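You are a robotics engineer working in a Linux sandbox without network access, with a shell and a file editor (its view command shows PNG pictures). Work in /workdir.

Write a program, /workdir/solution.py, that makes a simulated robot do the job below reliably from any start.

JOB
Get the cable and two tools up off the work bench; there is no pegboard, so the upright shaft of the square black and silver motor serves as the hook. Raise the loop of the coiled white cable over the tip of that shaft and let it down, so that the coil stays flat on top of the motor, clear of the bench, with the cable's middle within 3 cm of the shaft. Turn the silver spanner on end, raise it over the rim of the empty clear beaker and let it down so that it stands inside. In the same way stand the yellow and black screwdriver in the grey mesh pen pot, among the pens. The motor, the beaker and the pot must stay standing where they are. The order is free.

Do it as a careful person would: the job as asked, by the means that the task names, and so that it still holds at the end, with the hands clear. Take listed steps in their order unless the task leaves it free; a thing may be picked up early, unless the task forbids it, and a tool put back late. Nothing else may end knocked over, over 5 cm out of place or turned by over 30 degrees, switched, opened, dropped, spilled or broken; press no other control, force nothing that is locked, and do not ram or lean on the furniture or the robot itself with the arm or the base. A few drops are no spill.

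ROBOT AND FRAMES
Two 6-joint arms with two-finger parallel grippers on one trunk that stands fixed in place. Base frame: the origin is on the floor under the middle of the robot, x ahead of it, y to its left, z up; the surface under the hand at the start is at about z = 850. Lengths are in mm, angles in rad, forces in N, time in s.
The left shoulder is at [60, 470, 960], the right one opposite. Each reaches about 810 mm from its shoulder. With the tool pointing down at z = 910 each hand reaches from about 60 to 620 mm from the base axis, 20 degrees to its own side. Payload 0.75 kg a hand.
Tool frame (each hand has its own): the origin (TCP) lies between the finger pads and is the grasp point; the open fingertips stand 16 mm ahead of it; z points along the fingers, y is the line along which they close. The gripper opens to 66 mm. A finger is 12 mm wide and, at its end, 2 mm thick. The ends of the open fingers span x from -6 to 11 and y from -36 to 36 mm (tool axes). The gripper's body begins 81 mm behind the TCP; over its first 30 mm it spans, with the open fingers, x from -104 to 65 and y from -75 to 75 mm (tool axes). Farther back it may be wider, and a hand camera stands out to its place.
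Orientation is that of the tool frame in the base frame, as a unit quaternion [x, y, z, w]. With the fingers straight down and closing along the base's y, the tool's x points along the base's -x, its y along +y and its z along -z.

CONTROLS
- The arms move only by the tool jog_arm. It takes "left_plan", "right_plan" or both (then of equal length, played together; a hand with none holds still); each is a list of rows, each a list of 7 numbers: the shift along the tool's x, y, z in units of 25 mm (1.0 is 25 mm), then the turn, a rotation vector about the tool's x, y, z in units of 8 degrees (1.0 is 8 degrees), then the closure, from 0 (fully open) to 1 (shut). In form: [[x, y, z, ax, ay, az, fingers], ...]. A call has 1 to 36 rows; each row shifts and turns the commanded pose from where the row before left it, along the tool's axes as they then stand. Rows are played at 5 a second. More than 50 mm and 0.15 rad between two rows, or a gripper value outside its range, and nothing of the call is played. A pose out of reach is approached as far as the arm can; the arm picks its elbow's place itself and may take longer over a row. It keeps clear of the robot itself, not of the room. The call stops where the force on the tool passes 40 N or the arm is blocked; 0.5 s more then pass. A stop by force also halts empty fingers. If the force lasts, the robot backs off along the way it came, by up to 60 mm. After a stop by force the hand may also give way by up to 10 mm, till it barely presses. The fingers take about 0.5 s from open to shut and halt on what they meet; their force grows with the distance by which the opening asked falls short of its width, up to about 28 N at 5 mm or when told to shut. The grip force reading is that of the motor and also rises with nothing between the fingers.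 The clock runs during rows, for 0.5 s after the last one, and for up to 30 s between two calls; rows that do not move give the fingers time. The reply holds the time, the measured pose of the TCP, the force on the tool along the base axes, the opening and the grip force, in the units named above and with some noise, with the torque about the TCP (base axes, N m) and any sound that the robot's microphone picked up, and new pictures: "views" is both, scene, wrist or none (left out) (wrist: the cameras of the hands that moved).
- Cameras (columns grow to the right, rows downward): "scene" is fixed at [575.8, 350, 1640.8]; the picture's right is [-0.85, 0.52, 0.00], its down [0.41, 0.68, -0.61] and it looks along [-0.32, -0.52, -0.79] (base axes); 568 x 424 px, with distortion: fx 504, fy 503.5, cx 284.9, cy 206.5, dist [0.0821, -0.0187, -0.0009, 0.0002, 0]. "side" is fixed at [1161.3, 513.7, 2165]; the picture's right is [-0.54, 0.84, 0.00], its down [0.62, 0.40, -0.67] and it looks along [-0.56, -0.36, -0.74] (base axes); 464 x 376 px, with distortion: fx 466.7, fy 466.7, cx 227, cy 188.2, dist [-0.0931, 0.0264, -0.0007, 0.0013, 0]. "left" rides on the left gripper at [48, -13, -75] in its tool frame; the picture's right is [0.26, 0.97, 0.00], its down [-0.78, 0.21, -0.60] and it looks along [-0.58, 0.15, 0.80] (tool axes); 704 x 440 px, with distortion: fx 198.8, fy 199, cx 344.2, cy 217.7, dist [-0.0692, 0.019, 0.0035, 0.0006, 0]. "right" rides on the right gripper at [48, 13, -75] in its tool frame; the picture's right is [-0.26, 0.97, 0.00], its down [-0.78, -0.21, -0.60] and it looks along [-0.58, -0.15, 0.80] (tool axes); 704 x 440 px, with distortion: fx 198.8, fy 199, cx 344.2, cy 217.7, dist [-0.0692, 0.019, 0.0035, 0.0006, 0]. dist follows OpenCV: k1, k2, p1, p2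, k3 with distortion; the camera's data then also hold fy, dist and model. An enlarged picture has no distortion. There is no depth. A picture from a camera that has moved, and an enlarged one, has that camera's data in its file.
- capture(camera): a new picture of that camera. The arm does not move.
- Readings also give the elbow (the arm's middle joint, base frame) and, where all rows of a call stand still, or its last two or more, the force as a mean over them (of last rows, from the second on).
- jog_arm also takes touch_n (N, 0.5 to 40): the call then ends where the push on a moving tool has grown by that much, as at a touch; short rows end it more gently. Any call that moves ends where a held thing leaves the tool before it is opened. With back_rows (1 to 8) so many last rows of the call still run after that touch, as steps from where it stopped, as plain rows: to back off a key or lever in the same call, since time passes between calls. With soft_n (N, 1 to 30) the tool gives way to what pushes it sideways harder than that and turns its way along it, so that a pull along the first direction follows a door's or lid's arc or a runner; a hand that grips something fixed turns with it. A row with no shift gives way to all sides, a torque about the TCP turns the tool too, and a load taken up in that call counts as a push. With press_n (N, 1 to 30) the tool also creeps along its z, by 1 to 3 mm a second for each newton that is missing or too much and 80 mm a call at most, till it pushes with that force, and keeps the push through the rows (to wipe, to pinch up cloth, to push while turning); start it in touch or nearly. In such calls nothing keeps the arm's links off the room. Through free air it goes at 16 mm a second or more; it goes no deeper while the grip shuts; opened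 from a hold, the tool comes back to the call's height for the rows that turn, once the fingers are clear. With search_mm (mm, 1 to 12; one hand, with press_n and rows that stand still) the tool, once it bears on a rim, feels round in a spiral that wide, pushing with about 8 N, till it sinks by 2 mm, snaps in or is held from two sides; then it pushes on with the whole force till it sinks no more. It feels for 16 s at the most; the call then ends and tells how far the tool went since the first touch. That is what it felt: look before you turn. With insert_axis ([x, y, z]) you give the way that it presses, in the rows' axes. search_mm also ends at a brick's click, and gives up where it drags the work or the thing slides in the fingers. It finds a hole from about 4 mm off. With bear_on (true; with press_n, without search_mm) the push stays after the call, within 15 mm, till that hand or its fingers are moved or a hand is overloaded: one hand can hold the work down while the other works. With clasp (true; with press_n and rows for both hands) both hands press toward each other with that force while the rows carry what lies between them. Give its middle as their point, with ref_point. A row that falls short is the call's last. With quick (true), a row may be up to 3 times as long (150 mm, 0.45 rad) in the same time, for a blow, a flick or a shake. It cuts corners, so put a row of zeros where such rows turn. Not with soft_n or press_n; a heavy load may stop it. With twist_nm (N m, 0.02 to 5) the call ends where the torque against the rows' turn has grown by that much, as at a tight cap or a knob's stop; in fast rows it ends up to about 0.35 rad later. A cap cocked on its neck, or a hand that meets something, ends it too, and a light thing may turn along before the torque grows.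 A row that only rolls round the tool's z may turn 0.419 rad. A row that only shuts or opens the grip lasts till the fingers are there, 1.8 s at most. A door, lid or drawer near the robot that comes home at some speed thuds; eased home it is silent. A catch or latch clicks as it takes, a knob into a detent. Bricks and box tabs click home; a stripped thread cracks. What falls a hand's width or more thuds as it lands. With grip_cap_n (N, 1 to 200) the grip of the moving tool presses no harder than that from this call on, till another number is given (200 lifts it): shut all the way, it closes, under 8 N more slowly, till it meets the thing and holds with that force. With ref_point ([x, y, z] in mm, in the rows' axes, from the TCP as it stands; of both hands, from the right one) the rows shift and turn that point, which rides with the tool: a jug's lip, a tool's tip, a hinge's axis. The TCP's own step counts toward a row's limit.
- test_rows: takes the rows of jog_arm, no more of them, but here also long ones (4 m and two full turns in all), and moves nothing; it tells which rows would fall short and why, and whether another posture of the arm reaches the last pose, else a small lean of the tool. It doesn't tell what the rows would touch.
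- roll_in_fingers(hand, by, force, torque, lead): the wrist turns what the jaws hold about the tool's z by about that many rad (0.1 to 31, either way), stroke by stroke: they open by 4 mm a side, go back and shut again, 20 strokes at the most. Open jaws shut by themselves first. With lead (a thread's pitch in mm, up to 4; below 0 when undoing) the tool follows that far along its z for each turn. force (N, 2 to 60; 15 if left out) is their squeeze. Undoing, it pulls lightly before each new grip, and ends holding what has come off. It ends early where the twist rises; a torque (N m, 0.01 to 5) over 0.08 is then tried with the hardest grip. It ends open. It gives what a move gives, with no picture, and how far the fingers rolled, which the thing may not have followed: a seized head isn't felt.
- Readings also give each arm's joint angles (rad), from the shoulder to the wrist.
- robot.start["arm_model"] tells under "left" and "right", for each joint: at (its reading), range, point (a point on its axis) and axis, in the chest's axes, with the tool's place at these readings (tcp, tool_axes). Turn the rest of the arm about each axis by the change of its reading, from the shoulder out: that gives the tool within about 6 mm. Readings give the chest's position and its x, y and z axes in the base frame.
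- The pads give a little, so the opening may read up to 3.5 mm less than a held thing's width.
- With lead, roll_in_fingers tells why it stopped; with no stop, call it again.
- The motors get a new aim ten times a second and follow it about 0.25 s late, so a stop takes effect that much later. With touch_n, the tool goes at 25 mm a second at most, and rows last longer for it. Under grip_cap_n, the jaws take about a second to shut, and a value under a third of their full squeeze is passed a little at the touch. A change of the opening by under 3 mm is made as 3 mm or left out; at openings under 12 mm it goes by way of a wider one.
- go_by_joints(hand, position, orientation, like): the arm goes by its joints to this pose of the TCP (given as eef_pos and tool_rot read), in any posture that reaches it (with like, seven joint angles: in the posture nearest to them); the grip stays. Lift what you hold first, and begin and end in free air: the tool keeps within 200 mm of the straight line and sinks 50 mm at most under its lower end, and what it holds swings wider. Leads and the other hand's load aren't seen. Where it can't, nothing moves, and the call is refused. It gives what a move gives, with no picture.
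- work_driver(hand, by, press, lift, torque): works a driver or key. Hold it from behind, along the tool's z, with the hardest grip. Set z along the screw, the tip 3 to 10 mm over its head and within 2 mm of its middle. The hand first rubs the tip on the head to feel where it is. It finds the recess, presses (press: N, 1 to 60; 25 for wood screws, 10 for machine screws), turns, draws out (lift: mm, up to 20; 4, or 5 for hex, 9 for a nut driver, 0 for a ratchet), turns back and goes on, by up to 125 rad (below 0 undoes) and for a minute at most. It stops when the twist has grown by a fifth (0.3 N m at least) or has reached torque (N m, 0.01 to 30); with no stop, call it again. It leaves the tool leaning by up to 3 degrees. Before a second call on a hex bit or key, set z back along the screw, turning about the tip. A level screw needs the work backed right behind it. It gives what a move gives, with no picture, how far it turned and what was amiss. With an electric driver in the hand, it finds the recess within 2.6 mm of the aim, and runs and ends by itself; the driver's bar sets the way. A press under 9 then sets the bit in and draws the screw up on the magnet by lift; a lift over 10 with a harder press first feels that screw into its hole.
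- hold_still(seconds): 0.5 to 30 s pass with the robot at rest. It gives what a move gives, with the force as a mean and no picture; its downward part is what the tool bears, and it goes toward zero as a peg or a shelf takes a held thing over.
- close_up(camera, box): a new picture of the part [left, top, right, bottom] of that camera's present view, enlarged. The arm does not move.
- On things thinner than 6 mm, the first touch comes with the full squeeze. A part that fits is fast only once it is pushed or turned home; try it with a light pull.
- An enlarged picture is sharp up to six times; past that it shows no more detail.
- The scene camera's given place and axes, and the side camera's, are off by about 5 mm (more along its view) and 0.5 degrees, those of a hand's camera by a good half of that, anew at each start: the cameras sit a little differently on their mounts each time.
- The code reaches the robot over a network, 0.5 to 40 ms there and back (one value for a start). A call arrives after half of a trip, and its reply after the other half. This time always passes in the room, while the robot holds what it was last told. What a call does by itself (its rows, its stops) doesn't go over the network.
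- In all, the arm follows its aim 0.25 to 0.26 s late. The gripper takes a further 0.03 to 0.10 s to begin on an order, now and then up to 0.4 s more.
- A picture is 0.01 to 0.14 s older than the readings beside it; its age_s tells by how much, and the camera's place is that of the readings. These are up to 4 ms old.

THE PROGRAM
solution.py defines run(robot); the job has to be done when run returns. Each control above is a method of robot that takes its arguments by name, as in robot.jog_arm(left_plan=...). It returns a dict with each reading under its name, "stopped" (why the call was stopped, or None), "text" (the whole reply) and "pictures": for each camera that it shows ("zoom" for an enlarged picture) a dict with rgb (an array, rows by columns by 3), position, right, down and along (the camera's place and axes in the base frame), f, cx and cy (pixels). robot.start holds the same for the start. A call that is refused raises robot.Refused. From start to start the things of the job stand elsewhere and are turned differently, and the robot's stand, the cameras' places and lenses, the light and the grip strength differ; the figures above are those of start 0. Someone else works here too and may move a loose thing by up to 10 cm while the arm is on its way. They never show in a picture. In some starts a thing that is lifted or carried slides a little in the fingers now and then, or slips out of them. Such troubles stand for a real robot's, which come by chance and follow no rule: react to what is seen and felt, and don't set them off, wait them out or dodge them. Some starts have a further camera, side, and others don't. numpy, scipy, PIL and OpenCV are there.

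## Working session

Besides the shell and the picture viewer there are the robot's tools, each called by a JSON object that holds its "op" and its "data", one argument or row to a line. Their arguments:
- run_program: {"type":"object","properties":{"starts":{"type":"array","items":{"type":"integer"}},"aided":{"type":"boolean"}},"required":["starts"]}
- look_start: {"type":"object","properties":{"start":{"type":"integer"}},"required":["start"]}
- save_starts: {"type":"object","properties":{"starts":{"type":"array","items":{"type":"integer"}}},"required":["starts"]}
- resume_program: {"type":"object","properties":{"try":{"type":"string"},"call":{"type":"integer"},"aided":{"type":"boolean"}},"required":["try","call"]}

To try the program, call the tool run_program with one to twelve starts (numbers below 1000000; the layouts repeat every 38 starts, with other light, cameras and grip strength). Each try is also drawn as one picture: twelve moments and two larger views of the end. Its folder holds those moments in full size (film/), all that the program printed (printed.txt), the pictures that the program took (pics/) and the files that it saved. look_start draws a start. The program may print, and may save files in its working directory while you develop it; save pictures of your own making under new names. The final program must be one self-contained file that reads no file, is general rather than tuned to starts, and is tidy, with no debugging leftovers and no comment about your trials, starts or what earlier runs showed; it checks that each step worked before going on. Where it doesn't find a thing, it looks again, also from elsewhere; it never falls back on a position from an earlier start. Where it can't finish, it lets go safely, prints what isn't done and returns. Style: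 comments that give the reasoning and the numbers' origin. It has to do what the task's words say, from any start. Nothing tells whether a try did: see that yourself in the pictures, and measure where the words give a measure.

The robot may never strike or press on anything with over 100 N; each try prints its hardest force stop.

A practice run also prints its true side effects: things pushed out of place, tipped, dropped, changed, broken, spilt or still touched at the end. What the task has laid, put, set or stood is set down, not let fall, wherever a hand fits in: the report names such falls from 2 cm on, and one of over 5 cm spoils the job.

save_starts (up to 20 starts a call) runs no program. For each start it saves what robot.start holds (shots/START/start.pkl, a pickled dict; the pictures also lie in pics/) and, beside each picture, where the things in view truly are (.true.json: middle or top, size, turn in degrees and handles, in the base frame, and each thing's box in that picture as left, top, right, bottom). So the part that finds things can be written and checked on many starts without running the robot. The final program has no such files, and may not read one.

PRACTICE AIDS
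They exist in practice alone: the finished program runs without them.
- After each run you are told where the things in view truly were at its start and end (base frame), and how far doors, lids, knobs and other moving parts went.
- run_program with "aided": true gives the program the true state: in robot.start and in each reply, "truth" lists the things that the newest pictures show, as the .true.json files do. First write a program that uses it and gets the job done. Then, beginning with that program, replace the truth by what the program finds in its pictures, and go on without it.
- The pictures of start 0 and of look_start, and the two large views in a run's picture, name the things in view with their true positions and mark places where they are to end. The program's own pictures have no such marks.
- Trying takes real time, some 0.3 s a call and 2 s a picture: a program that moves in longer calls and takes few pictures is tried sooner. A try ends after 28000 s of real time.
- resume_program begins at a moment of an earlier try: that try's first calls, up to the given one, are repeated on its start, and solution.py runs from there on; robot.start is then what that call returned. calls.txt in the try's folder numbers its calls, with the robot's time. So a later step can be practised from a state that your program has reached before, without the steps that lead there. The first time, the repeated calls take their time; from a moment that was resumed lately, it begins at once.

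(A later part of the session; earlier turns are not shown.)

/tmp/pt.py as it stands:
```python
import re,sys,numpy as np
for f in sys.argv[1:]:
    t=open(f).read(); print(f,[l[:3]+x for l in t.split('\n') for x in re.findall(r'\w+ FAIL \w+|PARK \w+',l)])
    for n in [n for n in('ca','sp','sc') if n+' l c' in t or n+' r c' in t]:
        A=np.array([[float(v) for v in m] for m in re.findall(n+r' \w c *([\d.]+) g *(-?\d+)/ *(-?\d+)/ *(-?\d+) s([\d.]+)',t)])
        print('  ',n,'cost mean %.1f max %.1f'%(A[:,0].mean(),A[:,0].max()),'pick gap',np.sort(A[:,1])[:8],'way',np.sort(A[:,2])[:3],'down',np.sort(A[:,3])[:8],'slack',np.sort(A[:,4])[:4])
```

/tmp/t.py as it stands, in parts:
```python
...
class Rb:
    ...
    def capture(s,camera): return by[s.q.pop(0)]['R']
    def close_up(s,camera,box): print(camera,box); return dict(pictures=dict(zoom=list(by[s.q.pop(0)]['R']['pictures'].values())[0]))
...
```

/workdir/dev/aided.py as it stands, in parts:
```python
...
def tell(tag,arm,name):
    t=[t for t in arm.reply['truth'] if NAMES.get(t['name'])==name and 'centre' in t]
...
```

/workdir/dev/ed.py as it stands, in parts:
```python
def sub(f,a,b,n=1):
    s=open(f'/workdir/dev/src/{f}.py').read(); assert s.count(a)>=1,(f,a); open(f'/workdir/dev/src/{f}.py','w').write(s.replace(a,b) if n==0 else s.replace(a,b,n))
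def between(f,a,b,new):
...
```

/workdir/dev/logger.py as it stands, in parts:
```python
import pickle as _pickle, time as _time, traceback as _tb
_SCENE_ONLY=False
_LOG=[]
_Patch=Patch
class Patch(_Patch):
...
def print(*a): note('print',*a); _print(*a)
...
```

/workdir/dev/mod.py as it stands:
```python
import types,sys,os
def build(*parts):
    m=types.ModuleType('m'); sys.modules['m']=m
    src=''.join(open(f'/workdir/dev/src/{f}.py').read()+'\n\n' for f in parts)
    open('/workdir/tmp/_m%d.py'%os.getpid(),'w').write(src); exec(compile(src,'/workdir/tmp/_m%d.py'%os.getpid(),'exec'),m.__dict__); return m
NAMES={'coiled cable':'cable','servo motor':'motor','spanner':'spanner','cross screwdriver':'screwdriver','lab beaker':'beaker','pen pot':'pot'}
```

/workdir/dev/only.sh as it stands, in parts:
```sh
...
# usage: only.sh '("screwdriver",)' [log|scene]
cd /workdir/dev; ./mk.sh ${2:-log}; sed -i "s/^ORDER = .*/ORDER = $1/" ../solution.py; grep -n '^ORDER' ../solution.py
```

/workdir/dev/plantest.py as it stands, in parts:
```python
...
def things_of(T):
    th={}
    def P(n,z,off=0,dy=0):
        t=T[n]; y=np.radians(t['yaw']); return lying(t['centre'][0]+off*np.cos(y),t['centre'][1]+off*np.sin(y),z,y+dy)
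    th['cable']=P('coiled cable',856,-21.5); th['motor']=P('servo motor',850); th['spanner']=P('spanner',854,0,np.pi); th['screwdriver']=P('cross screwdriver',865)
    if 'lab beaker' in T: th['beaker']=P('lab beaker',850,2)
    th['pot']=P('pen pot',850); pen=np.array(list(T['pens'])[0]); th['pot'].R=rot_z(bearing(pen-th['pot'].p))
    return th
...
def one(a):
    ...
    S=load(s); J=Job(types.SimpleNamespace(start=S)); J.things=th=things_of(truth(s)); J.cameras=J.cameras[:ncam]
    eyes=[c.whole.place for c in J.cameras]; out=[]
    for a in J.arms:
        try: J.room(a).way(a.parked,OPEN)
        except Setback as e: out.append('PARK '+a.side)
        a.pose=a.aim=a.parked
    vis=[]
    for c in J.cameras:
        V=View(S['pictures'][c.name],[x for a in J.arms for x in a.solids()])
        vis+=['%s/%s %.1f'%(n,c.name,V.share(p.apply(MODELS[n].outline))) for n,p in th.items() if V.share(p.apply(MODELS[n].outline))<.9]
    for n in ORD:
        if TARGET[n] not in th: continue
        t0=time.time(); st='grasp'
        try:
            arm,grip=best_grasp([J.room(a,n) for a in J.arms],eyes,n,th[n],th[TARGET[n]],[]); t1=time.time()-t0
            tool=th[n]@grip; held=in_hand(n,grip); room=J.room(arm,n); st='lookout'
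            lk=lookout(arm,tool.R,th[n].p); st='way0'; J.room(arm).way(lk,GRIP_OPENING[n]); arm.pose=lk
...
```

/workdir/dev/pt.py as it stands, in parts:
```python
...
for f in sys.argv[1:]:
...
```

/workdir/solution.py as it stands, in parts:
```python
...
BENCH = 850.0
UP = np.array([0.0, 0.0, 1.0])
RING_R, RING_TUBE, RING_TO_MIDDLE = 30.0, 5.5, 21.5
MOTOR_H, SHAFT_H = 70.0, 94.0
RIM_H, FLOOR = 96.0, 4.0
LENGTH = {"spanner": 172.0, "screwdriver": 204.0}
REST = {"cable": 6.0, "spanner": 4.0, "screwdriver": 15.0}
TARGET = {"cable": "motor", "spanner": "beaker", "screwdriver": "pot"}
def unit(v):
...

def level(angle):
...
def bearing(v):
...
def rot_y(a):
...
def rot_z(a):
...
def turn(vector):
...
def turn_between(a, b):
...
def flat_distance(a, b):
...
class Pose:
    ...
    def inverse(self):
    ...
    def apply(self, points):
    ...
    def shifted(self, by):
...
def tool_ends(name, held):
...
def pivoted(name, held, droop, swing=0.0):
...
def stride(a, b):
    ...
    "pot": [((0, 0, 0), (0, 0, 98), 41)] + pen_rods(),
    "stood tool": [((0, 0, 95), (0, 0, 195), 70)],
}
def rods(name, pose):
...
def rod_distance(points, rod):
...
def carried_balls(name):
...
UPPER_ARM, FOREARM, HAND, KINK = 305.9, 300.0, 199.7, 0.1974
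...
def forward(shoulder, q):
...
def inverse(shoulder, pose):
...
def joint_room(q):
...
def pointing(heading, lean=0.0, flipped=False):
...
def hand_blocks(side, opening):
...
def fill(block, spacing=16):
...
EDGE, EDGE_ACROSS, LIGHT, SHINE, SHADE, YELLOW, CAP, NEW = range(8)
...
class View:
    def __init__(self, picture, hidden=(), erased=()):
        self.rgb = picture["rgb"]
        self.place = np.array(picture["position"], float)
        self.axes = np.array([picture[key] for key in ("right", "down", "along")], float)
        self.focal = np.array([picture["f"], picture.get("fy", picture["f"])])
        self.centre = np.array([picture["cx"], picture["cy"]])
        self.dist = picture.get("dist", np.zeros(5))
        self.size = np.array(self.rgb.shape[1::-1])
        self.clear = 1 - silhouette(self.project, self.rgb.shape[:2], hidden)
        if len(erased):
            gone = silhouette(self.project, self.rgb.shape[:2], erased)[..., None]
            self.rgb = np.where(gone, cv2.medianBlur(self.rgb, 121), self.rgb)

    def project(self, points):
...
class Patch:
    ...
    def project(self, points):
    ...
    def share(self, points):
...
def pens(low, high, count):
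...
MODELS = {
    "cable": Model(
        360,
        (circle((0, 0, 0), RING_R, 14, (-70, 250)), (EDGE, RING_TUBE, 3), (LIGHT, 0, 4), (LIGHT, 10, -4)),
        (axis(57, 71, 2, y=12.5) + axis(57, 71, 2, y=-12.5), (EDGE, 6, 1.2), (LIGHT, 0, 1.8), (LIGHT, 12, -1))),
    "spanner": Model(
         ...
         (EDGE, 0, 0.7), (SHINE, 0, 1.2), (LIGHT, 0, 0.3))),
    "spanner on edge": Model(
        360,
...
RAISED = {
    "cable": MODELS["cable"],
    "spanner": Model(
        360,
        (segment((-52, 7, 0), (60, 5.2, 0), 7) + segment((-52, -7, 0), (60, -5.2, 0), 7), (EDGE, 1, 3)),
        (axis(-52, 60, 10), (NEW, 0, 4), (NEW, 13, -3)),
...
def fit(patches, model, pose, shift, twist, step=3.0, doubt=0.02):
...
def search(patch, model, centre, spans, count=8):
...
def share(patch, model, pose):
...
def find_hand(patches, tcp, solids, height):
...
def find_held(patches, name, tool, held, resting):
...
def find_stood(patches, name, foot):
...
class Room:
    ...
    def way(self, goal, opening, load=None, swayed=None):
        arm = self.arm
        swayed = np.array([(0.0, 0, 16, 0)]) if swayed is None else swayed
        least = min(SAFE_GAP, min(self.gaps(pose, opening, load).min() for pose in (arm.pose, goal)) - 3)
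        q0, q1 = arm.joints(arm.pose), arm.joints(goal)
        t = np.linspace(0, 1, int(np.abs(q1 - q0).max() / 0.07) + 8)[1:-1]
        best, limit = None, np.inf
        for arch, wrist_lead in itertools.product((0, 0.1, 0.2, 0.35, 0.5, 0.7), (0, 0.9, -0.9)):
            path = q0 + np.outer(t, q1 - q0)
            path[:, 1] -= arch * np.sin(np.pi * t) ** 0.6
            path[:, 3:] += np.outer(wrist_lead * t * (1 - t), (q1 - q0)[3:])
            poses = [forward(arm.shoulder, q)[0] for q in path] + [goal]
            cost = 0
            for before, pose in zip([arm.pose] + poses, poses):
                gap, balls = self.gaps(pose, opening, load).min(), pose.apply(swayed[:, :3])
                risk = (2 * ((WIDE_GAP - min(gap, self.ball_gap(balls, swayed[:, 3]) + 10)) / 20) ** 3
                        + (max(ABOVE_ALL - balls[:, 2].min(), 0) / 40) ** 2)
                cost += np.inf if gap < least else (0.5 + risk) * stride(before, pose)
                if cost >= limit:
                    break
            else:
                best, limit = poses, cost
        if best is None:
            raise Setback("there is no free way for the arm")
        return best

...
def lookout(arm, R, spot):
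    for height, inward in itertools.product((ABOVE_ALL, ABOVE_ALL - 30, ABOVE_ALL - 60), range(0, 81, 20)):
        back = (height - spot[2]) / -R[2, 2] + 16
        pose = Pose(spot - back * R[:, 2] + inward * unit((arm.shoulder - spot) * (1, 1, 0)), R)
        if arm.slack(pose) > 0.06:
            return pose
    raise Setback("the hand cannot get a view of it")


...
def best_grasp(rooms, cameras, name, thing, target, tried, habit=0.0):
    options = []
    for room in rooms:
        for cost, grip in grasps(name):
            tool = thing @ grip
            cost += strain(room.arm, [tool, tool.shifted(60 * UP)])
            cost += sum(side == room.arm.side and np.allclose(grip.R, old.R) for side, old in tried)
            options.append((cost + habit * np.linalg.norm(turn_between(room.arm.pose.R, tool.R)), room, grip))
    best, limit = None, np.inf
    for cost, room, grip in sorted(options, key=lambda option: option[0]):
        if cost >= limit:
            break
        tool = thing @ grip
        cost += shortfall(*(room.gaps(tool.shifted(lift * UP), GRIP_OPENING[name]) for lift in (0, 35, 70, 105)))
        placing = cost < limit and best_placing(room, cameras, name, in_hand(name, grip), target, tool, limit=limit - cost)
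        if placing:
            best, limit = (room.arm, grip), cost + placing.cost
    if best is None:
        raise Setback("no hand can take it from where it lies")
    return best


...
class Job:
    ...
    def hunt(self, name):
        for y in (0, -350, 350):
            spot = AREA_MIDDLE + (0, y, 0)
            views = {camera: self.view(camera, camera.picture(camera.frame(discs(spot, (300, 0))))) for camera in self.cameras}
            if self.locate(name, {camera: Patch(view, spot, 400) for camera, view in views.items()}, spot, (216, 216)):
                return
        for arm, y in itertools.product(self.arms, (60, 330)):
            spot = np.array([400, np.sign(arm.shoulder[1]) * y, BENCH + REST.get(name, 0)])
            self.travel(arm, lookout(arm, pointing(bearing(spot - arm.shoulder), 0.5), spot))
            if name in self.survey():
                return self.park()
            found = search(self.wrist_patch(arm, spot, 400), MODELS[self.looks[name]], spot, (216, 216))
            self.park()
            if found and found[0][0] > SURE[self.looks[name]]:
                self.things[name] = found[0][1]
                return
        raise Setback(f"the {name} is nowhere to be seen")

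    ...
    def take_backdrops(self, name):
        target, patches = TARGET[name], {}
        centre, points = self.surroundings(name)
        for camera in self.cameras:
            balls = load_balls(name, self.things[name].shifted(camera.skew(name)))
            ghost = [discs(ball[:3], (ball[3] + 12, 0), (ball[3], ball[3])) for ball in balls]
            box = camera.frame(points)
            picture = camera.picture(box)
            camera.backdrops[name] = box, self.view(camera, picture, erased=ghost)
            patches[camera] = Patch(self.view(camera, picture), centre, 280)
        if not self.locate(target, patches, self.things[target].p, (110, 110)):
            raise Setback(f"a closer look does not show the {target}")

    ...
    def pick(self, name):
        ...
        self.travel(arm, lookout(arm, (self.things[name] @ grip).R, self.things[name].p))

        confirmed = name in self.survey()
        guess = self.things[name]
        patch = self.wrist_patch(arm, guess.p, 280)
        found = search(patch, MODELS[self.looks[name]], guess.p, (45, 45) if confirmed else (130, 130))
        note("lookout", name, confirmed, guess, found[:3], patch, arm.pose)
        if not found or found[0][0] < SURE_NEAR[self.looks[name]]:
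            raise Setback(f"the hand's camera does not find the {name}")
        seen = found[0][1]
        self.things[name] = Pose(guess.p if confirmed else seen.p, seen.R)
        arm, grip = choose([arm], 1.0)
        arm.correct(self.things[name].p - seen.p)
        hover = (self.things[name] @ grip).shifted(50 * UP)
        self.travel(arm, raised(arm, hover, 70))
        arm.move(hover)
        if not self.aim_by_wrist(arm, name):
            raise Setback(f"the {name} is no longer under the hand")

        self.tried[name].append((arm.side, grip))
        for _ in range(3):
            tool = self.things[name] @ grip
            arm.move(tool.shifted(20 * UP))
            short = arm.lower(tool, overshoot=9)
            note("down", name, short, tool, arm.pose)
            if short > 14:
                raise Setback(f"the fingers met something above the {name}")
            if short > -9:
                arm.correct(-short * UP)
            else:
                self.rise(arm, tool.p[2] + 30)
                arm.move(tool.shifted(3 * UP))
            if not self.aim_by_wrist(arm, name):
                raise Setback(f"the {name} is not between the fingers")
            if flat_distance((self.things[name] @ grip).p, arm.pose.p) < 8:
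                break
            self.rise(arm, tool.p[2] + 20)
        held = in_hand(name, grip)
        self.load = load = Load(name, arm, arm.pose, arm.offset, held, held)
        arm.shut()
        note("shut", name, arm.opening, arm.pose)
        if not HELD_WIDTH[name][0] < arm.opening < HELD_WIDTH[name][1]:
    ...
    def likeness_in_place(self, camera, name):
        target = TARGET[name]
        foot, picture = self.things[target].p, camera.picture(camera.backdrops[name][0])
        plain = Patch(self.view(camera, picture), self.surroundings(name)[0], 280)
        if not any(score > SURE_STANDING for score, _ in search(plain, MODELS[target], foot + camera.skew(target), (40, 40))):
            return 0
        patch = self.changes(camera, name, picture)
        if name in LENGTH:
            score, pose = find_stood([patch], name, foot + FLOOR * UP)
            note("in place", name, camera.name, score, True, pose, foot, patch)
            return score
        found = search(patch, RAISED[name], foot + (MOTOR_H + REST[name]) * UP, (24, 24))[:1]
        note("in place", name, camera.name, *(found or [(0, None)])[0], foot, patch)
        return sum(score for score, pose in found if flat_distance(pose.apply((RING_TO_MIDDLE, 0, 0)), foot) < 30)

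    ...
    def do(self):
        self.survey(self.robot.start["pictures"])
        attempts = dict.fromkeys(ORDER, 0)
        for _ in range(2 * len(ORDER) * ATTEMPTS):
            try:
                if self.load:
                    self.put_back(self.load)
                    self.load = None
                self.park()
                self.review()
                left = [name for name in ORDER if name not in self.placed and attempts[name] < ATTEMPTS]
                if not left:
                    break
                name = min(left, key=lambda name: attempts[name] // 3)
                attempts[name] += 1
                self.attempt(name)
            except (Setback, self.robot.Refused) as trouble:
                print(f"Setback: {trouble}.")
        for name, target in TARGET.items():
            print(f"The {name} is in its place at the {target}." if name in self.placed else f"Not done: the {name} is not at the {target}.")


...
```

```bash
cd /workdir/dev; cat > src/c_arm.py <<'EOF'
# ----------------------------------------------------------------------------------------------------------------------
# Moving an arm
# ----------------------------------------------------------------------------------------------------------------------

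class Setback(Exception):
    """A step did not work out."""


OPEN = 66.0  # the gripper's full opening
OVERSHOOT = 28.0  # sinking this far past the aim is more than sag and sighting explain: nothing is underneath
# Speeds, in mm to a row; rows are played at 5 a second.
FREE_SPEED, CARRY_SPEED, NEAR_SPEED, EASE_SPEED = 35.0, 22.0, 18.0, 6.0


class Arm:
    """One arm, moved by poses in the base frame.

    `pose` is the reading plus `offset`, the correction that the latest sight or touch gave for this posture.
    `aim` is the commanded pose, from which the next rows count.
    """

    def __init__(self, robot, side):
        self.robot, self.side = robot, side
        sign = 1 if side == "left" else -1
        start = robot.start
        self.shoulder = np.array(start["chest position"]) + start["arm_model"][side]["point"][1]
        # Parked, the hand is drawn in beside the trunk, high above the things and out of the cameras' way.
        self.parked = Pose(np.array([190.0, 300 * sign, BENCH + 280]), pointing(-0.9 * sign))
        self.offset = np.zeros(3)
        self.closure = 0.0
        self.shapes = {}
        self.read(start)
        self.aim = self.pose

    def read(self, reply):
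        self.pose = Pose(reply[self.side + "_eef_pos"] + self.offset,
                         Rotation.from_quat(reply[self.side + "_tool_rot"]).as_matrix())
        self.opening = reply[self.side + "_gripper_width"]

    def correct(self, by):
        """Note that the hand is `by` away from where it was thought to be. Over 60 mm in all is not believed."""
        by = np.clip(self.offset + by, -60, 60) - self.offset
        self.offset, self.shoulder = self.offset + by, self.shoulder + by
        self.pose, self.aim = self.pose.shifted(by), self.aim.shifted(by)

    def joints(self, pose):
        return inverse(self.shoulder, pose)

    def slack(self, pose):
        return joint_room(self.joints(pose))

    def shape(self, opening):
        """Points that fill the fingers, and points that fill the rest of the hand, in the tool frame."""
        key = round(opening / 4)
        if key not in self.shapes:
            blocks = [fill(block) for block in hand_blocks(self.side, 4 * key)]
            self.shapes[key] = np.concatenate(blocks[:4]), np.concatenate(blocks[4:])
        return self.shapes[key]

    def solids(self):
        """The hand's blocks and the arm's two links (70 mm thick), where they are now."""
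        elbow = forward(self.shoulder, self.joints(self.pose))[1]
        wrist = self.pose.apply((0, 0, -HAND))
        cube = 35 * np.array(list(itertools.product((-1, 1), repeat=3)))
        links = [np.concatenate([elbow + cube, end + cube]) for end in (self.shoulder, wrist)]
        return [self.pose.apply(fill(block)) for block in hand_blocks(self.side, self.opening)] + links

    def holds(self):
        return self.closure == 1 and self.opening > 1

    def play(self, poses, closures=None, **options):
        """Go through these poses, one to a row. Any stop, such as by force or for a lost load, is a setback."""
        rows, last = [], self.aim
        for pose, closure in zip(poses, closures or [self.closure] * len(poses)):
            step = last.inverse() @ pose
            twist = np.degrees(turn_between(np.eye(3), step.R))
            rows.append([*(step.p / 25).tolist(), *(twist / 8).tolist(), closure])  # jog_arm's units
            last = pose
        self.closure = rows[-1][6]
        for first in range(0, len(rows), 36):
            reply = self.robot.jog_arm(**{self.side + "_plan": rows[first:first + 36]}, views="none", **options)
            self.read(reply)
            if reply["stopped"]:
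                self.aim = self.pose
                raise Setback(f"the {self.side} arm was {reply['stopped']}")
        # The place counts on from the reading, so that each move makes up for the sag that the one before has left.
        self.aim = Pose(self.pose.p, last.R)

    def glide(self, poses, speed):
        """Follow a path, easing in and out so that a held thing is not shaken loose. `speed` is the top speed."""
        sag = self.aim.R @ self.pose.R.T
        poses = [self.aim] + [Pose(pose.p, sag @ pose.R) for pose in poses]
        lengths = np.cumsum([0] + [stride(a, b) for a, b in zip(poses, poses[1:])])
        count = int(1.5 * lengths[-1] / speed) + 1  # the cubic below peaks at 1.5 times its mean speed
        t = np.arange(1, count + 1) / count
        places = np.interp((3 * t ** 2 - 2 * t ** 3) * lengths[-1], lengths, np.arange(len(poses)))
        first = np.minimum(places.astype(int), len(poses) - 2)
        self.play([poses[i].toward(poses[i + 1], s - i) for i, s in zip(first, places)])

    def settle(self, pose):
        """The soft joints stop short, so ask again until the hand is there. Heights are left to touch."""
        for _ in range(3):
            if flat_distance(pose.p, self.pose.p) < 2.5 and abs(pose.p[2] - self.pose.p[2]) < 8:
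                break
            self.glide([pose], NEAR_SPEED)

    def move(self, pose):
        self.glide([pose], NEAR_SPEED)
        self.settle(pose)

    def release(self, opening):
        """Open the fingers. The rise takes off the push of the set-down, or the hand would drop as it lets go."""
        self.play([self.aim.shifted(lift * UP) for lift in (5, 10, 15)], [1 - opening / OPEN] * 3)

    def press(self, rows, closure, slope=UP):
        """Creep down against `slope`. With friction on top, 3 N is still too little to tip or harm anything."""
        self.play([self.aim] * rows, [closure] * rows, press_n=3, insert_axis=(-unit(slope) @ self.aim.R).tolist())

    def shut(self):
        """Close the fingers with their tips kept on the bench. A stop by force halts them, so then ask once more."""
        try:
            self.press(6, 1.0)
        except Setback:
            self.play([self.aim] * 5, [1.0] * 5)

    def lower(self, pose, slope=UP, overshoot=OVERSHOOT):
        """Creep down toward `pose` until something bears the hand, and return how far above `pose` that was.

        Friction hides a light touch in the force reading, so resting is told by the hand's not sinking any more.
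        Through free air it makes 1.5 mm a row or more, and under 0.2 mm it is at rest. Between the strokes it is
        brought back onto its line while there is still room for that.
        """
        for stroke in range(12):
            height = self.pose.p[2]
            rows = int(np.clip((height - pose.p[2]) / 1.5 + 4, 6, 16))
            self.press(rows, self.closure, slope)
            short = self.pose.p[2] - pose.p[2]
            if (stroke and height - self.pose.p[2] < 0.2 * rows) or short < -overshoot:
                break
            on_line = pose.shifted(short * slope)
            if short > 20 and flat_distance(self.pose.p, on_line.p) > 4:
                self.glide([on_line], NEAR_SPEED)
        return short
EOF
cat > src/d_plan.py <<'EOF'
# ----------------------------------------------------------------------------------------------------------------------
# Planning. Options are ranked by a cost, in which 1 is a slight drawback and 5 a serious one.
# ----------------------------------------------------------------------------------------------------------------------

CLUTTER_TOP = BENCH + 80  # the trays, balls and instruments round the work area are not modelled; they end below this
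ABOVE_ALL = BENCH + 160  # clears the pens, which are the tallest things at the start
SAFE_GAP = 8.0  # about the error of a sighted hand: less than this may touch
GOOD_GAP = 30.0  # allows for the hand's body, 100 mm from the fingers, being 6 degrees off as well
WIDE_GAP = 50.0  # allows for an arm on its way, which is not sighted and trails its command
GRIP_OPENING = {"cable": 34.0, "spanner": 42.0, "screwdriver": 62.0}  # the part's width and 12 to 15 mm to each side
LET_GO = {"cable": 20.0, "spanner": 40.0, "screwdriver": 64.0}  # one finger is between the cable and the shaft
# Where along a tool to grip it, with the cost. Far from the end that goes down, the hand stays well above the rim and
# the pens. But the spanner's shank flares beyond -42 and +48, where the pads meet it in a point and it swivels.
GRIP_SPOTS = {"spanner": {40: 0, -30: 0.7, 30: 0.7, -22: 2, 48: 3}, "screwdriver": {-70: 0, -58: 0.5, -46: 2}}
# How far a thing is let down: from 24 mm above the shaft's tip, 38 mm above the rim, or 18 mm above the pens.
HOVER = {"cable": 48.0, "spanner": 130.0, "screwdriver": 158.0}


class Room:
    """What one arm has to keep clear of: the things (but those named in `without`), the trunk and the other arm."""

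    def __init__(self, things, stood, arms, arm, without=()):
        self.arm, self.things = arm, things
        self.rods = [rod for name, pose in things.items() if name not in without for rod in rods(name, pose)]
        self.rods += [rod for name in stood for rod in rods("stood tool", things[name])]
        self.rods.append((np.zeros(3), 2000 * UP, 40))
        for other in arms:
            self.rods.append((other.shoulder - 130 * UP, other.shoulder + 40 * UP, 85))
            if other is not arm:
                tool = other.pose
                wrist = tool.apply((0, 0, -HAND))
                elbow = forward(other.shoulder, other.joints(tool))[1]
                self.rods += [(tool.apply((0, 0, 16)), tool.apply((0, 0, -81)), 70),
                              (tool.apply((-15, 0, -75)), tool.apply((-15, 0, -135)), 110),
                              (tool.p, wrist, 50), (wrist, elbow, 50), (elbow, other.shoulder, 50)]
        self.bounds = [(np.minimum(a, b) - r, np.maximum(a, b) + r) for a, b, r in self.rods]
        # The work area: the bench between the robot and the things of the job.
        corners = [pose.p[:2] for pose in things.values()] + [other.shoulder[:2] for other in arms]
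        self.sides = ConvexHull(corners + [(-100, 0)]).equations

    def over_clutter(self, points):
        """Gap to whatever may stand outside the work area, which takes in 45 mm round the middles of the things.

        It is only a guess that something is there, so this never falls below SAFE_GAP and forbids nothing.
        """
        inside = 45 - (points[:, :2] @ self.sides[:, :2].T + self.sides[:, 2]).max(1)
        return np.maximum(np.maximum(inside, points[:, 2] - CLUTTER_TOP), SAFE_GAP).min()

    def limbs(self, tool, opening):
        """Points in the fingers, in the hand's body and along the forearm, with the hand at `tool`."""
        fingers, body = (tool.apply(points) for points in self.arm.shape(opening))
        elbow = forward(self.arm.shoulder, self.arm.joints(tool))[1]
        return fingers, body, np.linspace(tool.apply((0, 0, -HAND)), elbow, 8)

    def ball_gap(self, points, radii):
        """The least gap, up to WIDE_GAP, of balls with radii up to 35 mm."""
        low, high = points.min(0) - 35 - WIDE_GAP, points.max(0) + 35 + WIDE_GAP
        near = [rod for rod, (a, b) in zip(self.rods, self.bounds) if (a < high).all() and (b > low).all()]
        return min([WIDE_GAP] + [(rod_distance(points, rod) - radii).min() for rod in near])

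    def gaps(self, tool, opening, load=None):
        """The gap of arm and load to the known things, and that of the hand's body to the bench and its clutter."""
        fingers, body, forearm = self.limbs(tool, opening)
        to_things = min(self.ball_gap(np.concatenate([fingers, body]), 0), self.ball_gap(forearm, 35))
        if load is not None:
            to_things = min(to_things, self.ball_gap(tool.apply(load[:, :3]), load[:, 3]))
        return np.array([to_things, min(body[:, 2].min() - BENCH, self.over_clutter(body))])

    def way(self, goal, opening, load=None, swayed=None):
        """A free path to `goal`. `load` is what is carried, `swayed` all that it would cover if it pivoted.

        A straight line in joint angles never leaves the joints' ranges. It is arched upward at the shoulder by various
        amounts, with the wrist turning early or late. The path wins that is shortest, with each stretch weighted by
        how near it comes to things and how low it hangs.
        """
        arm = self.arm
        swayed = np.array([(0.0, 0, 16, 0)]) if swayed is None else swayed  # of an empty hand, the fingertips
        # A path that begins or ends in a tight place must not get tighter on the way.
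        least = min(SAFE_GAP, min(self.gaps(pose, opening, load).min() for pose in (arm.pose, goal)) - 3)
        q0, q1 = arm.joints(arm.pose), arm.joints(goal)
        t = np.linspace(0, 1, int(np.abs(q1 - q0).max() / 0.07) + 8)[1:-1]  # 0.07 rad move the hand some 30 mm
        best, limit = None, np.inf
        for arch, wrist_lead in itertools.product((0, 0.1, 0.2, 0.35, 0.5, 0.7), (0, 0.9, -0.9)):
            path = q0 + np.outer(t, q1 - q0)
            path[:, 1] -= arch * np.sin(np.pi * t) ** 0.6
            path[:, 3:] += np.outer(wrist_lead * t * (1 - t), (q1 - q0)[3:])
            poses = [forward(arm.shoulder, q)[0] for q in path] + [goal]
            cost = 0
            for before, pose in zip([arm.pose] + poses, poses):
                gap, balls = self.gaps(pose, opening, load).min(), pose.apply(swayed[:, :3])
                risk = (2 * ((WIDE_GAP - min(gap, self.ball_gap(balls, swayed[:, 3]) + 10)) / 20) ** 3
                        + (max(ABOVE_ALL - balls[:, 2].min(), 0) / 40) ** 2)
                cost += np.inf if gap < least else (0.5 + risk) * stride(before, pose)
                if cost >= limit:
                    break
            else:
                best, limit = poses, cost
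        if best is None:
            raise Setback("there is no free way for the arm")
        return best

    def clear_share(self, tool, camera, points):
        """The share of the points that a camera at this place sees past the arm, with the hand at `tool`."""
        fingers, body, forearm = self.limbs(tool, 20)
        solid = np.concatenate([fingers, body, forearm]) - camera
        radii = np.repeat([5, 12, 40], [len(fingers), len(body), len(forearm)])[:, None]
        along = solid @ unit(points - camera).T
        aside = (solid ** 2).sum(1)[:, None] - along ** 2
        hidden = ((aside < radii ** 2) & (along < np.linalg.norm(points - camera, axis=1))).any(0)
        return 1 - hidden.mean()


LEAST_SLACK = 0.06  # what each joint must have left at a waypoint, since the command lies beyond the sagging arm


def raised(arm, pose, most):
    """`pose`, lifted by `most` or as far as the arm reaches."""
    for lift in np.arange(most, 0, -10.0):
        if arm.slack(pose.shifted(lift * UP)) > LEAST_SLACK:
            return pose.shifted(lift * UP)
    return pose


def lookout(arm, R, spot):
    """A pose with orientation R, above the other things if it can be, whose fingers point at `spot`."""
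    for height, inward in itertools.product((ABOVE_ALL, ABOVE_ALL - 30, ABOVE_ALL - 60), range(0, 81, 20)):
        back = (height - spot[2]) / -R[2, 2] + 16
        pose = Pose(spot - back * R[:, 2] + inward * unit((arm.shoulder - spot) * (1, 1, 0)), R)
        if arm.slack(pose) > LEAST_SLACK:
            return pose
    raise Setback("the hand cannot get a view of it")


def shortfall(*gaps):
    """Cost of the tightest of these pairs of gaps: nothing from GOOD_GAP on, 5 at SAFE_GAP, forbidden at a touch."""
    least = np.min(gaps, 0)
    if least.min() < 0:
        return np.inf
    return ((np.maximum(GOOD_GAP - least, 0) / 10) ** 2 + np.maximum(SAFE_GAP - least, 0)).sum()


def strain(arm, poses):
    """Cost of working near the end of a joint's range, where too little is left for corrections."""
    slack = min(arm.slack(pose) for pose in poses)
    return np.inf if slack < 0.02 else 30 * max(0.4 - slack, 0) ** 2 + 100 * max(0.16 - slack, 0)


def grasps(name):
    """The (cost, pose) of the ways to grip a thing, in its own frame, each with the lower fingertip on the bench.

    Upright fingers grip best. Leaning them extends the reach, and rolling them moves the hand away from a neighbour.
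    """
    half = GRIP_OPENING[name] / 2 + 2
    tips = np.array([(x, y, 16) for x in (-5, 7) for y in (-half, half)])

    def grasp(spot, heading, lean, flipped, roll=0.0):
        R = turn(roll * level(heading)) @ pointing(heading, lean, flipped)
        depth = (REST[name] + (tips @ R[2]).min() - R[2, 0]) / R[2, 2]
        return Pose(spot - R @ (1, 0, depth), R)  # the middle of the pads is 1 mm along the tool's x

    if name == "cable":
        # The coil is pinched by its wall, so that it stays round and open. Best is 0.9 rad to either side of the point
        # opposite the plugs: nearer to the weight than there, yet clear of the plugs.
        angles, leans = np.radians(np.arange(60, 301, 20)), np.radians([0, 12, 24, 32, 38])
        for angle, side, lean in itertools.product(angles, (1, -1), leans):
            cost = 2 * lean + 0.8 * (abs(angle - np.pi) - 0.9) ** 2
            yield cost, grasp(RING_R * level(angle), angle + side * np.pi / 2, lean, False)
        return
    # Rolled fingers meet the handle's edges instead of its flats and hold less firmly, so they are a last resort.
    # A flipped hand has its camera toward the long end of the tool, and so sees most of it.
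    rolls = np.radians([0, 10, -10, 18, -18] if name == "screwdriver" else [0])
    leans = np.radians([-20, -10, 0, 10, 20, 30])
    for (spot, cost), roll, lean, flipped in itertools.product(GRIP_SPOTS[name].items(), rolls, leans, (True, False)):
        cost += 4 * abs(lean) + 3 * bool(roll) + 4 * abs(roll) + 0.7 * (not flipped)
        yield cost, grasp(np.array([spot, 0, 0]), np.pi * (spot > 0), lean, flipped, roll)


def in_hand(name, grip):
    """The thing's pose in the hand's frame. The screwdriver lies nose down, between its thick handle and its tip."""
    return grip.inverse() @ Pose(-3.5 * UP, rot_y(0.08)) if name == "screwdriver" else grip.inverse()


def load_balls(name, held):
    balls = carried_balls(name)
    return np.column_stack([held.apply(balls[:, :3]), balls[:, 3]])


@dataclass
class Placing:
    """The hand's poses for putting a thing in its place: above it, down, eased off once open, and away."""
    cost: float
    above: Pose
    down: Pose
    eased: Pose
    away: Pose

    @property
    def slope(self):
        """The way up from `down`, scaled to a rise of 1."""
        step = self.above.p - self.down.p
        return step / step[2]


def stances(name, heading, target):
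    """How a tool may be stood by a hand that points along `heading`: (cost, bearing of its lean, lean, tip, way up).

    It is stood already leaning, so that once let go it only tips the last bit onto the rim, in a known direction.
    """
    if name == "spanner":
        # It leans away from the hand, so that it falls out of the open fingers.
        for cost, lean in ((0, 12), (0.5, 18)):
            yield cost, heading, np.radians(lean), -3 * level(heading), UP
        return
    # The screwdriver is top heavy: with its tip in the middle it would lean so far as to topple out. So the tip goes to
    # the far wall, beside the foot of one pen, and the handle leans into the gap next to another. It enters aslant, to
    # pass inside the rim, and preferably leans against a finger, which then eases it onto the rim.
    for pen, side in itertools.product((0, 120, 240), (1, -1)):
        toward = bearing(target.R[:, 0]) + np.radians(pen + 35 * side)
        foot = -25 * level(toward) + 12 * side * level(toward + np.pi / 2)
        yield 6 * np.cos(toward - heading) ** 2, toward, np.radians(20), foot, UP + 0.2 * level(toward)


def placings(name, held, target):
    """The ways of putting a thing that sits at `held` in the hand onto or into `target`."""
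    headings = np.radians(np.arange(0, 360, 15))
    if name == "cable":
        for yaw in headings:
            flat = rot_z(yaw) @ (np.eye(3) if held.R[2, 2] < 0 else np.diag([1.0, -1, -1]))
            to_coil = unit((flat @ held.R.T @ held.p) * (1, 1, 0))
            # The shaft goes 8 mm off the coil's middle toward the plugs, which brings the cable's middle to 14 mm from
            # it and the weight over the motor, and 2 mm away from the finger that is inside the coil.
            coil = Pose(target.p + (MOTOR_H + REST[name]) * UP - 8 * level(yaw) - 2 * to_coil, flat)
            down = coil @ held.inverse()
            yield Placing(0, down.shifted(HOVER[name] * UP), down, down, down.shifted(40 * UP))
        return
    tip, top = pivoted(name, held, 0.04).apply(tool_ends(name, held))  # the pads give a little under the tool's weight
    along = unit(tip - top)
    across = unit(np.cross((0, 0, 1), along))
    frame = np.stack([along, across, np.cross(along, across)])
    for heading in headings:
        for cost, toward, lean, foot, slope in stances(name, heading, target):
            way = -np.cos(lean) * UP - np.sin(lean) * level(toward)
            side = unit(np.cross(level(heading), way))
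            R = np.stack([way, side, np.cross(way, side)], 1) @ frame
            down = Pose(target.p + FLOOR * UP + foot - R @ tip, R)
            # The open fingers follow the screwdriver as it tips by some 10 degrees more, then draw straight back.
            eased = down.shifted(22 * (name == "screwdriver") * level(toward))
            away = eased.shifted(-40 * R[:, 2] + 10 * UP)
            yield Placing(cost, down.shifted(HOVER[name] * slope), down, eased, away)


def best_placing(room, eyes, name, held, target, start, habit=0.15, limit=np.inf, shun=()):
    """The cheapest placing that costs less than `limit`, or None.

    `eyes` are the places of the fixed cameras. Turning the wrist away from `start` costs `habit` for each radian, and
    orientations near those in `shun` are avoided. The quickly reckoned costs come first, to rule out most options.
    """
    arm, options = room.arm, []
    q0 = arm.joints(start)
    for placing in placings(name, held, target):
        q = arm.joints(placing.above)
        if joint_room(q) > 0.02:
            placing.cost += strain(arm, [placing.above, placing.down, placing.away]) + habit * np.abs(q - q0)[3:].sum()
            placing.cost += 20 * sum(np.linalg.norm(turn_between(R, placing.above.R)) < 0.45 for R in shun)
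            options.append(placing)
    load = load_balls(name, held)
    mouth = target.apply([(*32 * level(a)[:2], 85) for a in np.arange(8) * np.pi / 4])
    best = None
    for placing in sorted(options, key=lambda option: option.cost):
        if placing.cost >= limit:
            break
        if name == "cable":
            # The plugs overhang the motor. They must not hang over a thing that the hand has yet to get at.
            plugs = placing.down.apply(load[-4:, :3])
            under = plugs * (1, 1, 0) + (BENCH + 10) * UP
            others = [rod for other, pose in room.things.items() if other not in ("cable", "motor")
                      for rod in rods(other, pose)]
            crowding = min([np.inf] + [rod_distance(under, rod).min() for rod in others])
            placing.cost += (max(80 - crowding, 0) / 30) ** 2
            # The fingers are meant to come near the motor, so their gap is taken from above it.
            placing.cost += shortfall(room.gaps(placing.above, LET_GO[name]) + 12,
                                      (crowding, room.over_clutter(plugs) + SAFE_GAP))
        else:
            # By the time it draws back the hand's place is well known, so less room will do for that.
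            retreat = [room.gaps(pose, LET_GO[name]) + 10 for pose in (placing.eased, placing.away)]
            placing.cost += shortfall(room.gaps(placing.down, LET_GO[name]), *retreat)
        if placing.cost >= limit:
            continue
        # One camera at least has to see both the thing and its target past the arm, and a tool's droop from the side.
        wanted = placing.above.apply(load[:, :3]), mouth
        shares = [min(room.clear_share(placing.above, eye, points) for points in wanted) for eye in eyes]
        placing.cost += 8 * (1 - max(shares)) ** 2 + 2 * (1 - min(shares)) ** 2
        if name in LENGTH:
            sideways = np.abs(unit(np.array(eyes) - placing.above.p) @ placing.above.R[:, 1])
            placing.cost += 10 * max(0.3 - (shares * sideways).max(), 0)
        if placing.cost < limit:
            best, limit = placing, placing.cost
    return best


def best_grasp(rooms, eyes, name, thing, target, tried, habit=0.0):
    """The arm and grip for which picking and placing together cost least, so that no regrip is needed.

    A grip costs more each time that it was `tried`, and `habit` for each radian that the hand has to turn for it.
    """
    options = []
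    for room in rooms:
        for cost, grip in grasps(name):
            tool = thing @ grip
            cost += strain(room.arm, [tool, tool.shifted(60 * UP)])
            cost += sum(side == room.arm.side and np.allclose(grip.R, old.R) for side, old in tried)
            options.append((cost + habit * np.linalg.norm(turn_between(room.arm.pose.R, tool.R)), room, grip))
    best, limit = None, np.inf
    for cost, room, grip in sorted(options, key=lambda option: option[0]):
        if cost >= limit:
            break
        tool = thing @ grip
        cost += shortfall(*(room.gaps(tool.shifted(lift * UP), GRIP_OPENING[name]) for lift in (0, 35, 70, 105)))
        if cost >= limit:
            continue
        placing = best_placing(room, eyes, name, in_hand(name, grip), target, tool, limit=limit - cost)
        if placing:
            best, limit = (room.arm, grip), cost + placing.cost
    if best is None:
        raise Setback("no hand can take it from where it lies")
    return best
EOF
cat > src/e_job.py <<'EOF'
# ----------------------------------------------------------------------------------------------------------------------
# The job
# ----------------------------------------------------------------------------------------------------------------------

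# Scores from which a match is believed. Each lies between what the thing itself scores in such a picture and what the
# clutter does; faint things (glass, mesh) score lower than bold ones.
SURE = {"motor": 0.6, "cable": 0.62, "pot": 0.42, "screwdriver": 0.72, "spanner": 0.6, "spanner on edge": 0.74,
        "beaker": 0.47}  # in a fixed camera
EXPECTED = 0.12  # so much less will do at the very place where the thing was seen last
SURE_NEAR = {"cable": 0.62, "spanner": 0.33, "spanner on edge": 0.5, "screwdriver": 0.6}  # in a hand's camera
SURE_HAND = 0.3  # the hand's silhouette
SURE_HELD = {"cable": 0.45, "spanner": 0.5, "screwdriver": 0.5}  # a thing in the hand
SURE_PLACED, LIKELY_PLACED = 0.65, 0.4  # a thing in its place
SURE_STANDING = 0.35  # a target that is partly covered by its thing

# The openings that mean a good grip: the coil's wall, the spanner's shank (across its faces or its edges, but not at a
# flared end) and the handle, each with an allowance for the pads' give.
HELD_WIDTH = {"cable": (6, 16), "spanner": (2, 15.2), "screwdriver": (22, 38)}

AREA_MIDDLE, AREA_SPANS = np.array([420.0, 0.0, BENCH]), (216, 576)  # the part of the bench that the hands reach
NEARBY = (110, 110)  # someone may move a thing by up to 100 mm
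EASIEST_FIRST = ("motor", "cable", "pot", "screwdriver", "spanner", "beaker")  # bold things give the cameras' skew
ORDER = ("cable", "spanner", "screwdriver")  # what ends tallest comes last, so that it is in nothing's way
ATTEMPTS = 9  # for each thing, three at a time
def note(*words): pass


def discs(centre, *sizes):
    """Points on level circles about `centre`, each given as (radius, height)."""
    return np.array([centre + radius * level(a) + height * UP
                     for radius, height in sizes for a in np.arange(12) * np.pi / 6])


class Camera:
    """A fixed camera. Its mounting error makes it see a thing a little off the agreed place: that is its skew there."""

    def __init__(self, robot, name):
        self.robot, self.name = robot, name
        self.whole = View(robot.start["pictures"][name])
        self.skews = {}
        self.backdrops = {}  # for each thing, the box round its target and how that looked before the thing came

    def skew(self, name=None):
        return self.skews.get(name, np.median(list(self.skews.values()) or [np.zeros(3)], 0))

    def frame(self, points):
        """The box of the picture that holds these points, or None if next to nothing of it is in view."""
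        pixels = self.whole.project(points + self.skew())
        pixels = np.clip(pixels[pixels[:, 0] > OFF_PICTURE], 0, self.whole.size).astype(int)
        if len(pixels) > 1 and np.ptp(pixels, axis=0).min() > 20:
            return [*pixels.min(0).tolist(), *pixels.max(0).tolist()]
        return None

    def picture(self, box=None):
        if box:
            return self.robot.close_up(camera=self.name, box=box)["pictures"]["zoom"]
        return self.robot.capture(camera=self.name)["pictures"][self.name]


@dataclass
class Load:
    """A thing that fingers have been closed on."""
    name: str
    arm: Arm
    origin: Pose  # where the hand was at the grip
    offset: np.ndarray  # the arm's correction there
    grip: Pose  # how the thing sat in the hand at the grip
    held: Pose  # how it sat at the latest sight
    ray: np.ndarray = None  # the line along which that sight leaves its place open, scaled to a rise of 1
    returns: int = 0  # how often putting it back has been begun

    @property
    def pose(self):
        return self.arm.pose @ self.held


class Job:
    def __init__(self, robot):
        self.robot = robot
        self.arms = [Arm(robot, side) for side in ("left", "right")]
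        self.cameras = [Camera(robot, name) for name in ("scene", "side") if name in robot.start["pictures"]]
        self.eyes = [camera.whole.place for camera in self.cameras]
        self.things = {}  # the latest known pose of each thing
        self.looks = {name: name for name in EASIEST_FIRST}  # the model that it matched
        self.placed = set()
        self.load = None
        self.tried = {name: [] for name in TARGET}

    # Finding the things

    def view(self, camera, picture, target=None, shown=None, erased=()):
        """A fixed camera's picture with the arms masked, but for the one that is to be `shown`."""
        hidden = [solid + camera.skew(target) for arm in self.arms if arm is not shown for solid in arm.solids()]
        return View(picture, hidden, erased)

    def wrist_patch(self, arm, centre, radius):
        """A new picture from a hand's camera, with the fingers masked."""
        picture = self.robot.capture(camera=arm.side)["pictures"][arm.side]
        view = View({**picture, "position": picture["position"] + arm.offset}, arm.solids()[:4])
        return Patch(view, centre, radius)

    def candidates(self, name, look, patches, centre, spans):
        """Places where a thing may be, as (support, look, whether it is the old place, each camera's sighting).

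        Whatever one camera finds is put to all of them: one that has a clear view and sees nothing there counts
        against it, one whose view is blocked does not.
        """
        model, sure = MODELS[look], SURE[look]
        known = self.things.get(name) if look == self.looks[name] else None
        guesses = [known] if known else []
        centre = np.array([*centre[:2], BENCH + REST.get(name, 0)])
        for camera, patch in patches.items():
            found = search(patch, model, centre + camera.skew(name), spans)[:2]
            guesses += [pose.shifted(-camera.skew(name)) for score, pose in found if score > sure - 0.05]
        for guess in guesses:
            support, sightings = EXPECTED * (guess is known), {}
            for camera, patch in patches.items():
                # Each camera is off by 5 mm and half a degree, so two may differ by 45 mm till their skew is known.
                window = 8 if guess is known and name in camera.skews else 25 if camera.skews else 45
                twist = (0, 0, 0.1 if model.period else 0)
                score, pose = fit([patch], model, guess.shifted(camera.skew(name)), (window, window, 0), twist)
                visible = share(patch, model, pose)
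                note("locate", name, camera.name, guess is known, score, visible, pose, look)
                support += score - sure * visible
                if score > (max(visible, 0.4) * (sure - EXPECTED) if guess is known else sure):
                    sightings[camera] = pose
            if sightings:
                yield support, look, guess is known, sightings

    def locate(self, name, patches, centre, spans, refine=True):
        """Look for a thing and note its pose. Without `refine`, a thing that has not moved keeps its noted pose."""
        looks = [name, "spanner on edge"] if name == "spanner" and self.tried[name] else [name]
        options = [option for look in looks for option in self.candidates(name, look, patches, centre, spans)]
        if not options:
            return False
        _, self.looks[name], unmoved, sightings = max(options, key=lambda option: option[0])
        if refine or not unmoved:
            place = np.mean([pose.p - camera.skew(name) for camera, pose in sightings.items()], 0)
            self.things[name] = Pose(place, next(iter(sightings.values())).R)
            for camera, pose in sightings.items():
                camera.skews[name] = pose.p - place
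        return True

    def survey(self, pictures=None):
        """Look for all things that are not done with, first near their old places, and return those that are seen."""
        patches = {}
        for camera in self.cameras:
            view = self.view(camera, pictures[camera.name] if pictures else camera.picture())
            patches[camera] = Patch(view, AREA_MIDDLE + 40 * UP, 700)
        finished = [*self.placed, *(TARGET[name] for name in self.placed)]
        return [name for name in EASIEST_FIRST if name not in finished
                and ((name in self.things and self.locate(name, patches, self.things[name].p, NEARBY))
                     or self.locate(name, patches, AREA_MIDDLE, AREA_SPANS))]

    def hunt(self, name):
        """Look again for a thing that the survey missed: in enlarged pictures, then with each hand's camera."""
        spans = (216, 216)  # a third of the area, and some overlap
        for y in (0, -350, 350):
            spot = AREA_MIDDLE + (0, y, 0)
            patches = {}
            for camera in self.cameras:
                picture = camera.picture(camera.frame(discs(spot, (300, 0))))
                patches[camera] = Patch(self.view(camera, picture), spot, 400)
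            if self.locate(name, patches, spot, spans):
                return
        for arm, y in itertools.product(self.arms, (60, 330)):
            spot = np.array([400, np.sign(arm.shoulder[1]) * y, BENCH + REST.get(name, 0)])
            self.travel(arm, lookout(arm, pointing(bearing(spot - arm.shoulder), 0.5), spot))
            if name in self.survey():  # the parked arm may have hidden it
                self.park()
                return
            found = search(self.wrist_patch(arm, spot, 400), MODELS[self.looks[name]], spot, spans)
            self.park()
            if found and found[0][0] > SURE[self.looks[name]]:
                self.things[name] = found[0][1]
                return
        raise Setback(f"the {name} is nowhere to be seen")

    def surroundings(self, name):
        """The middle and outline of the space in which a thing gets placed, wide enough for its target being moved."""
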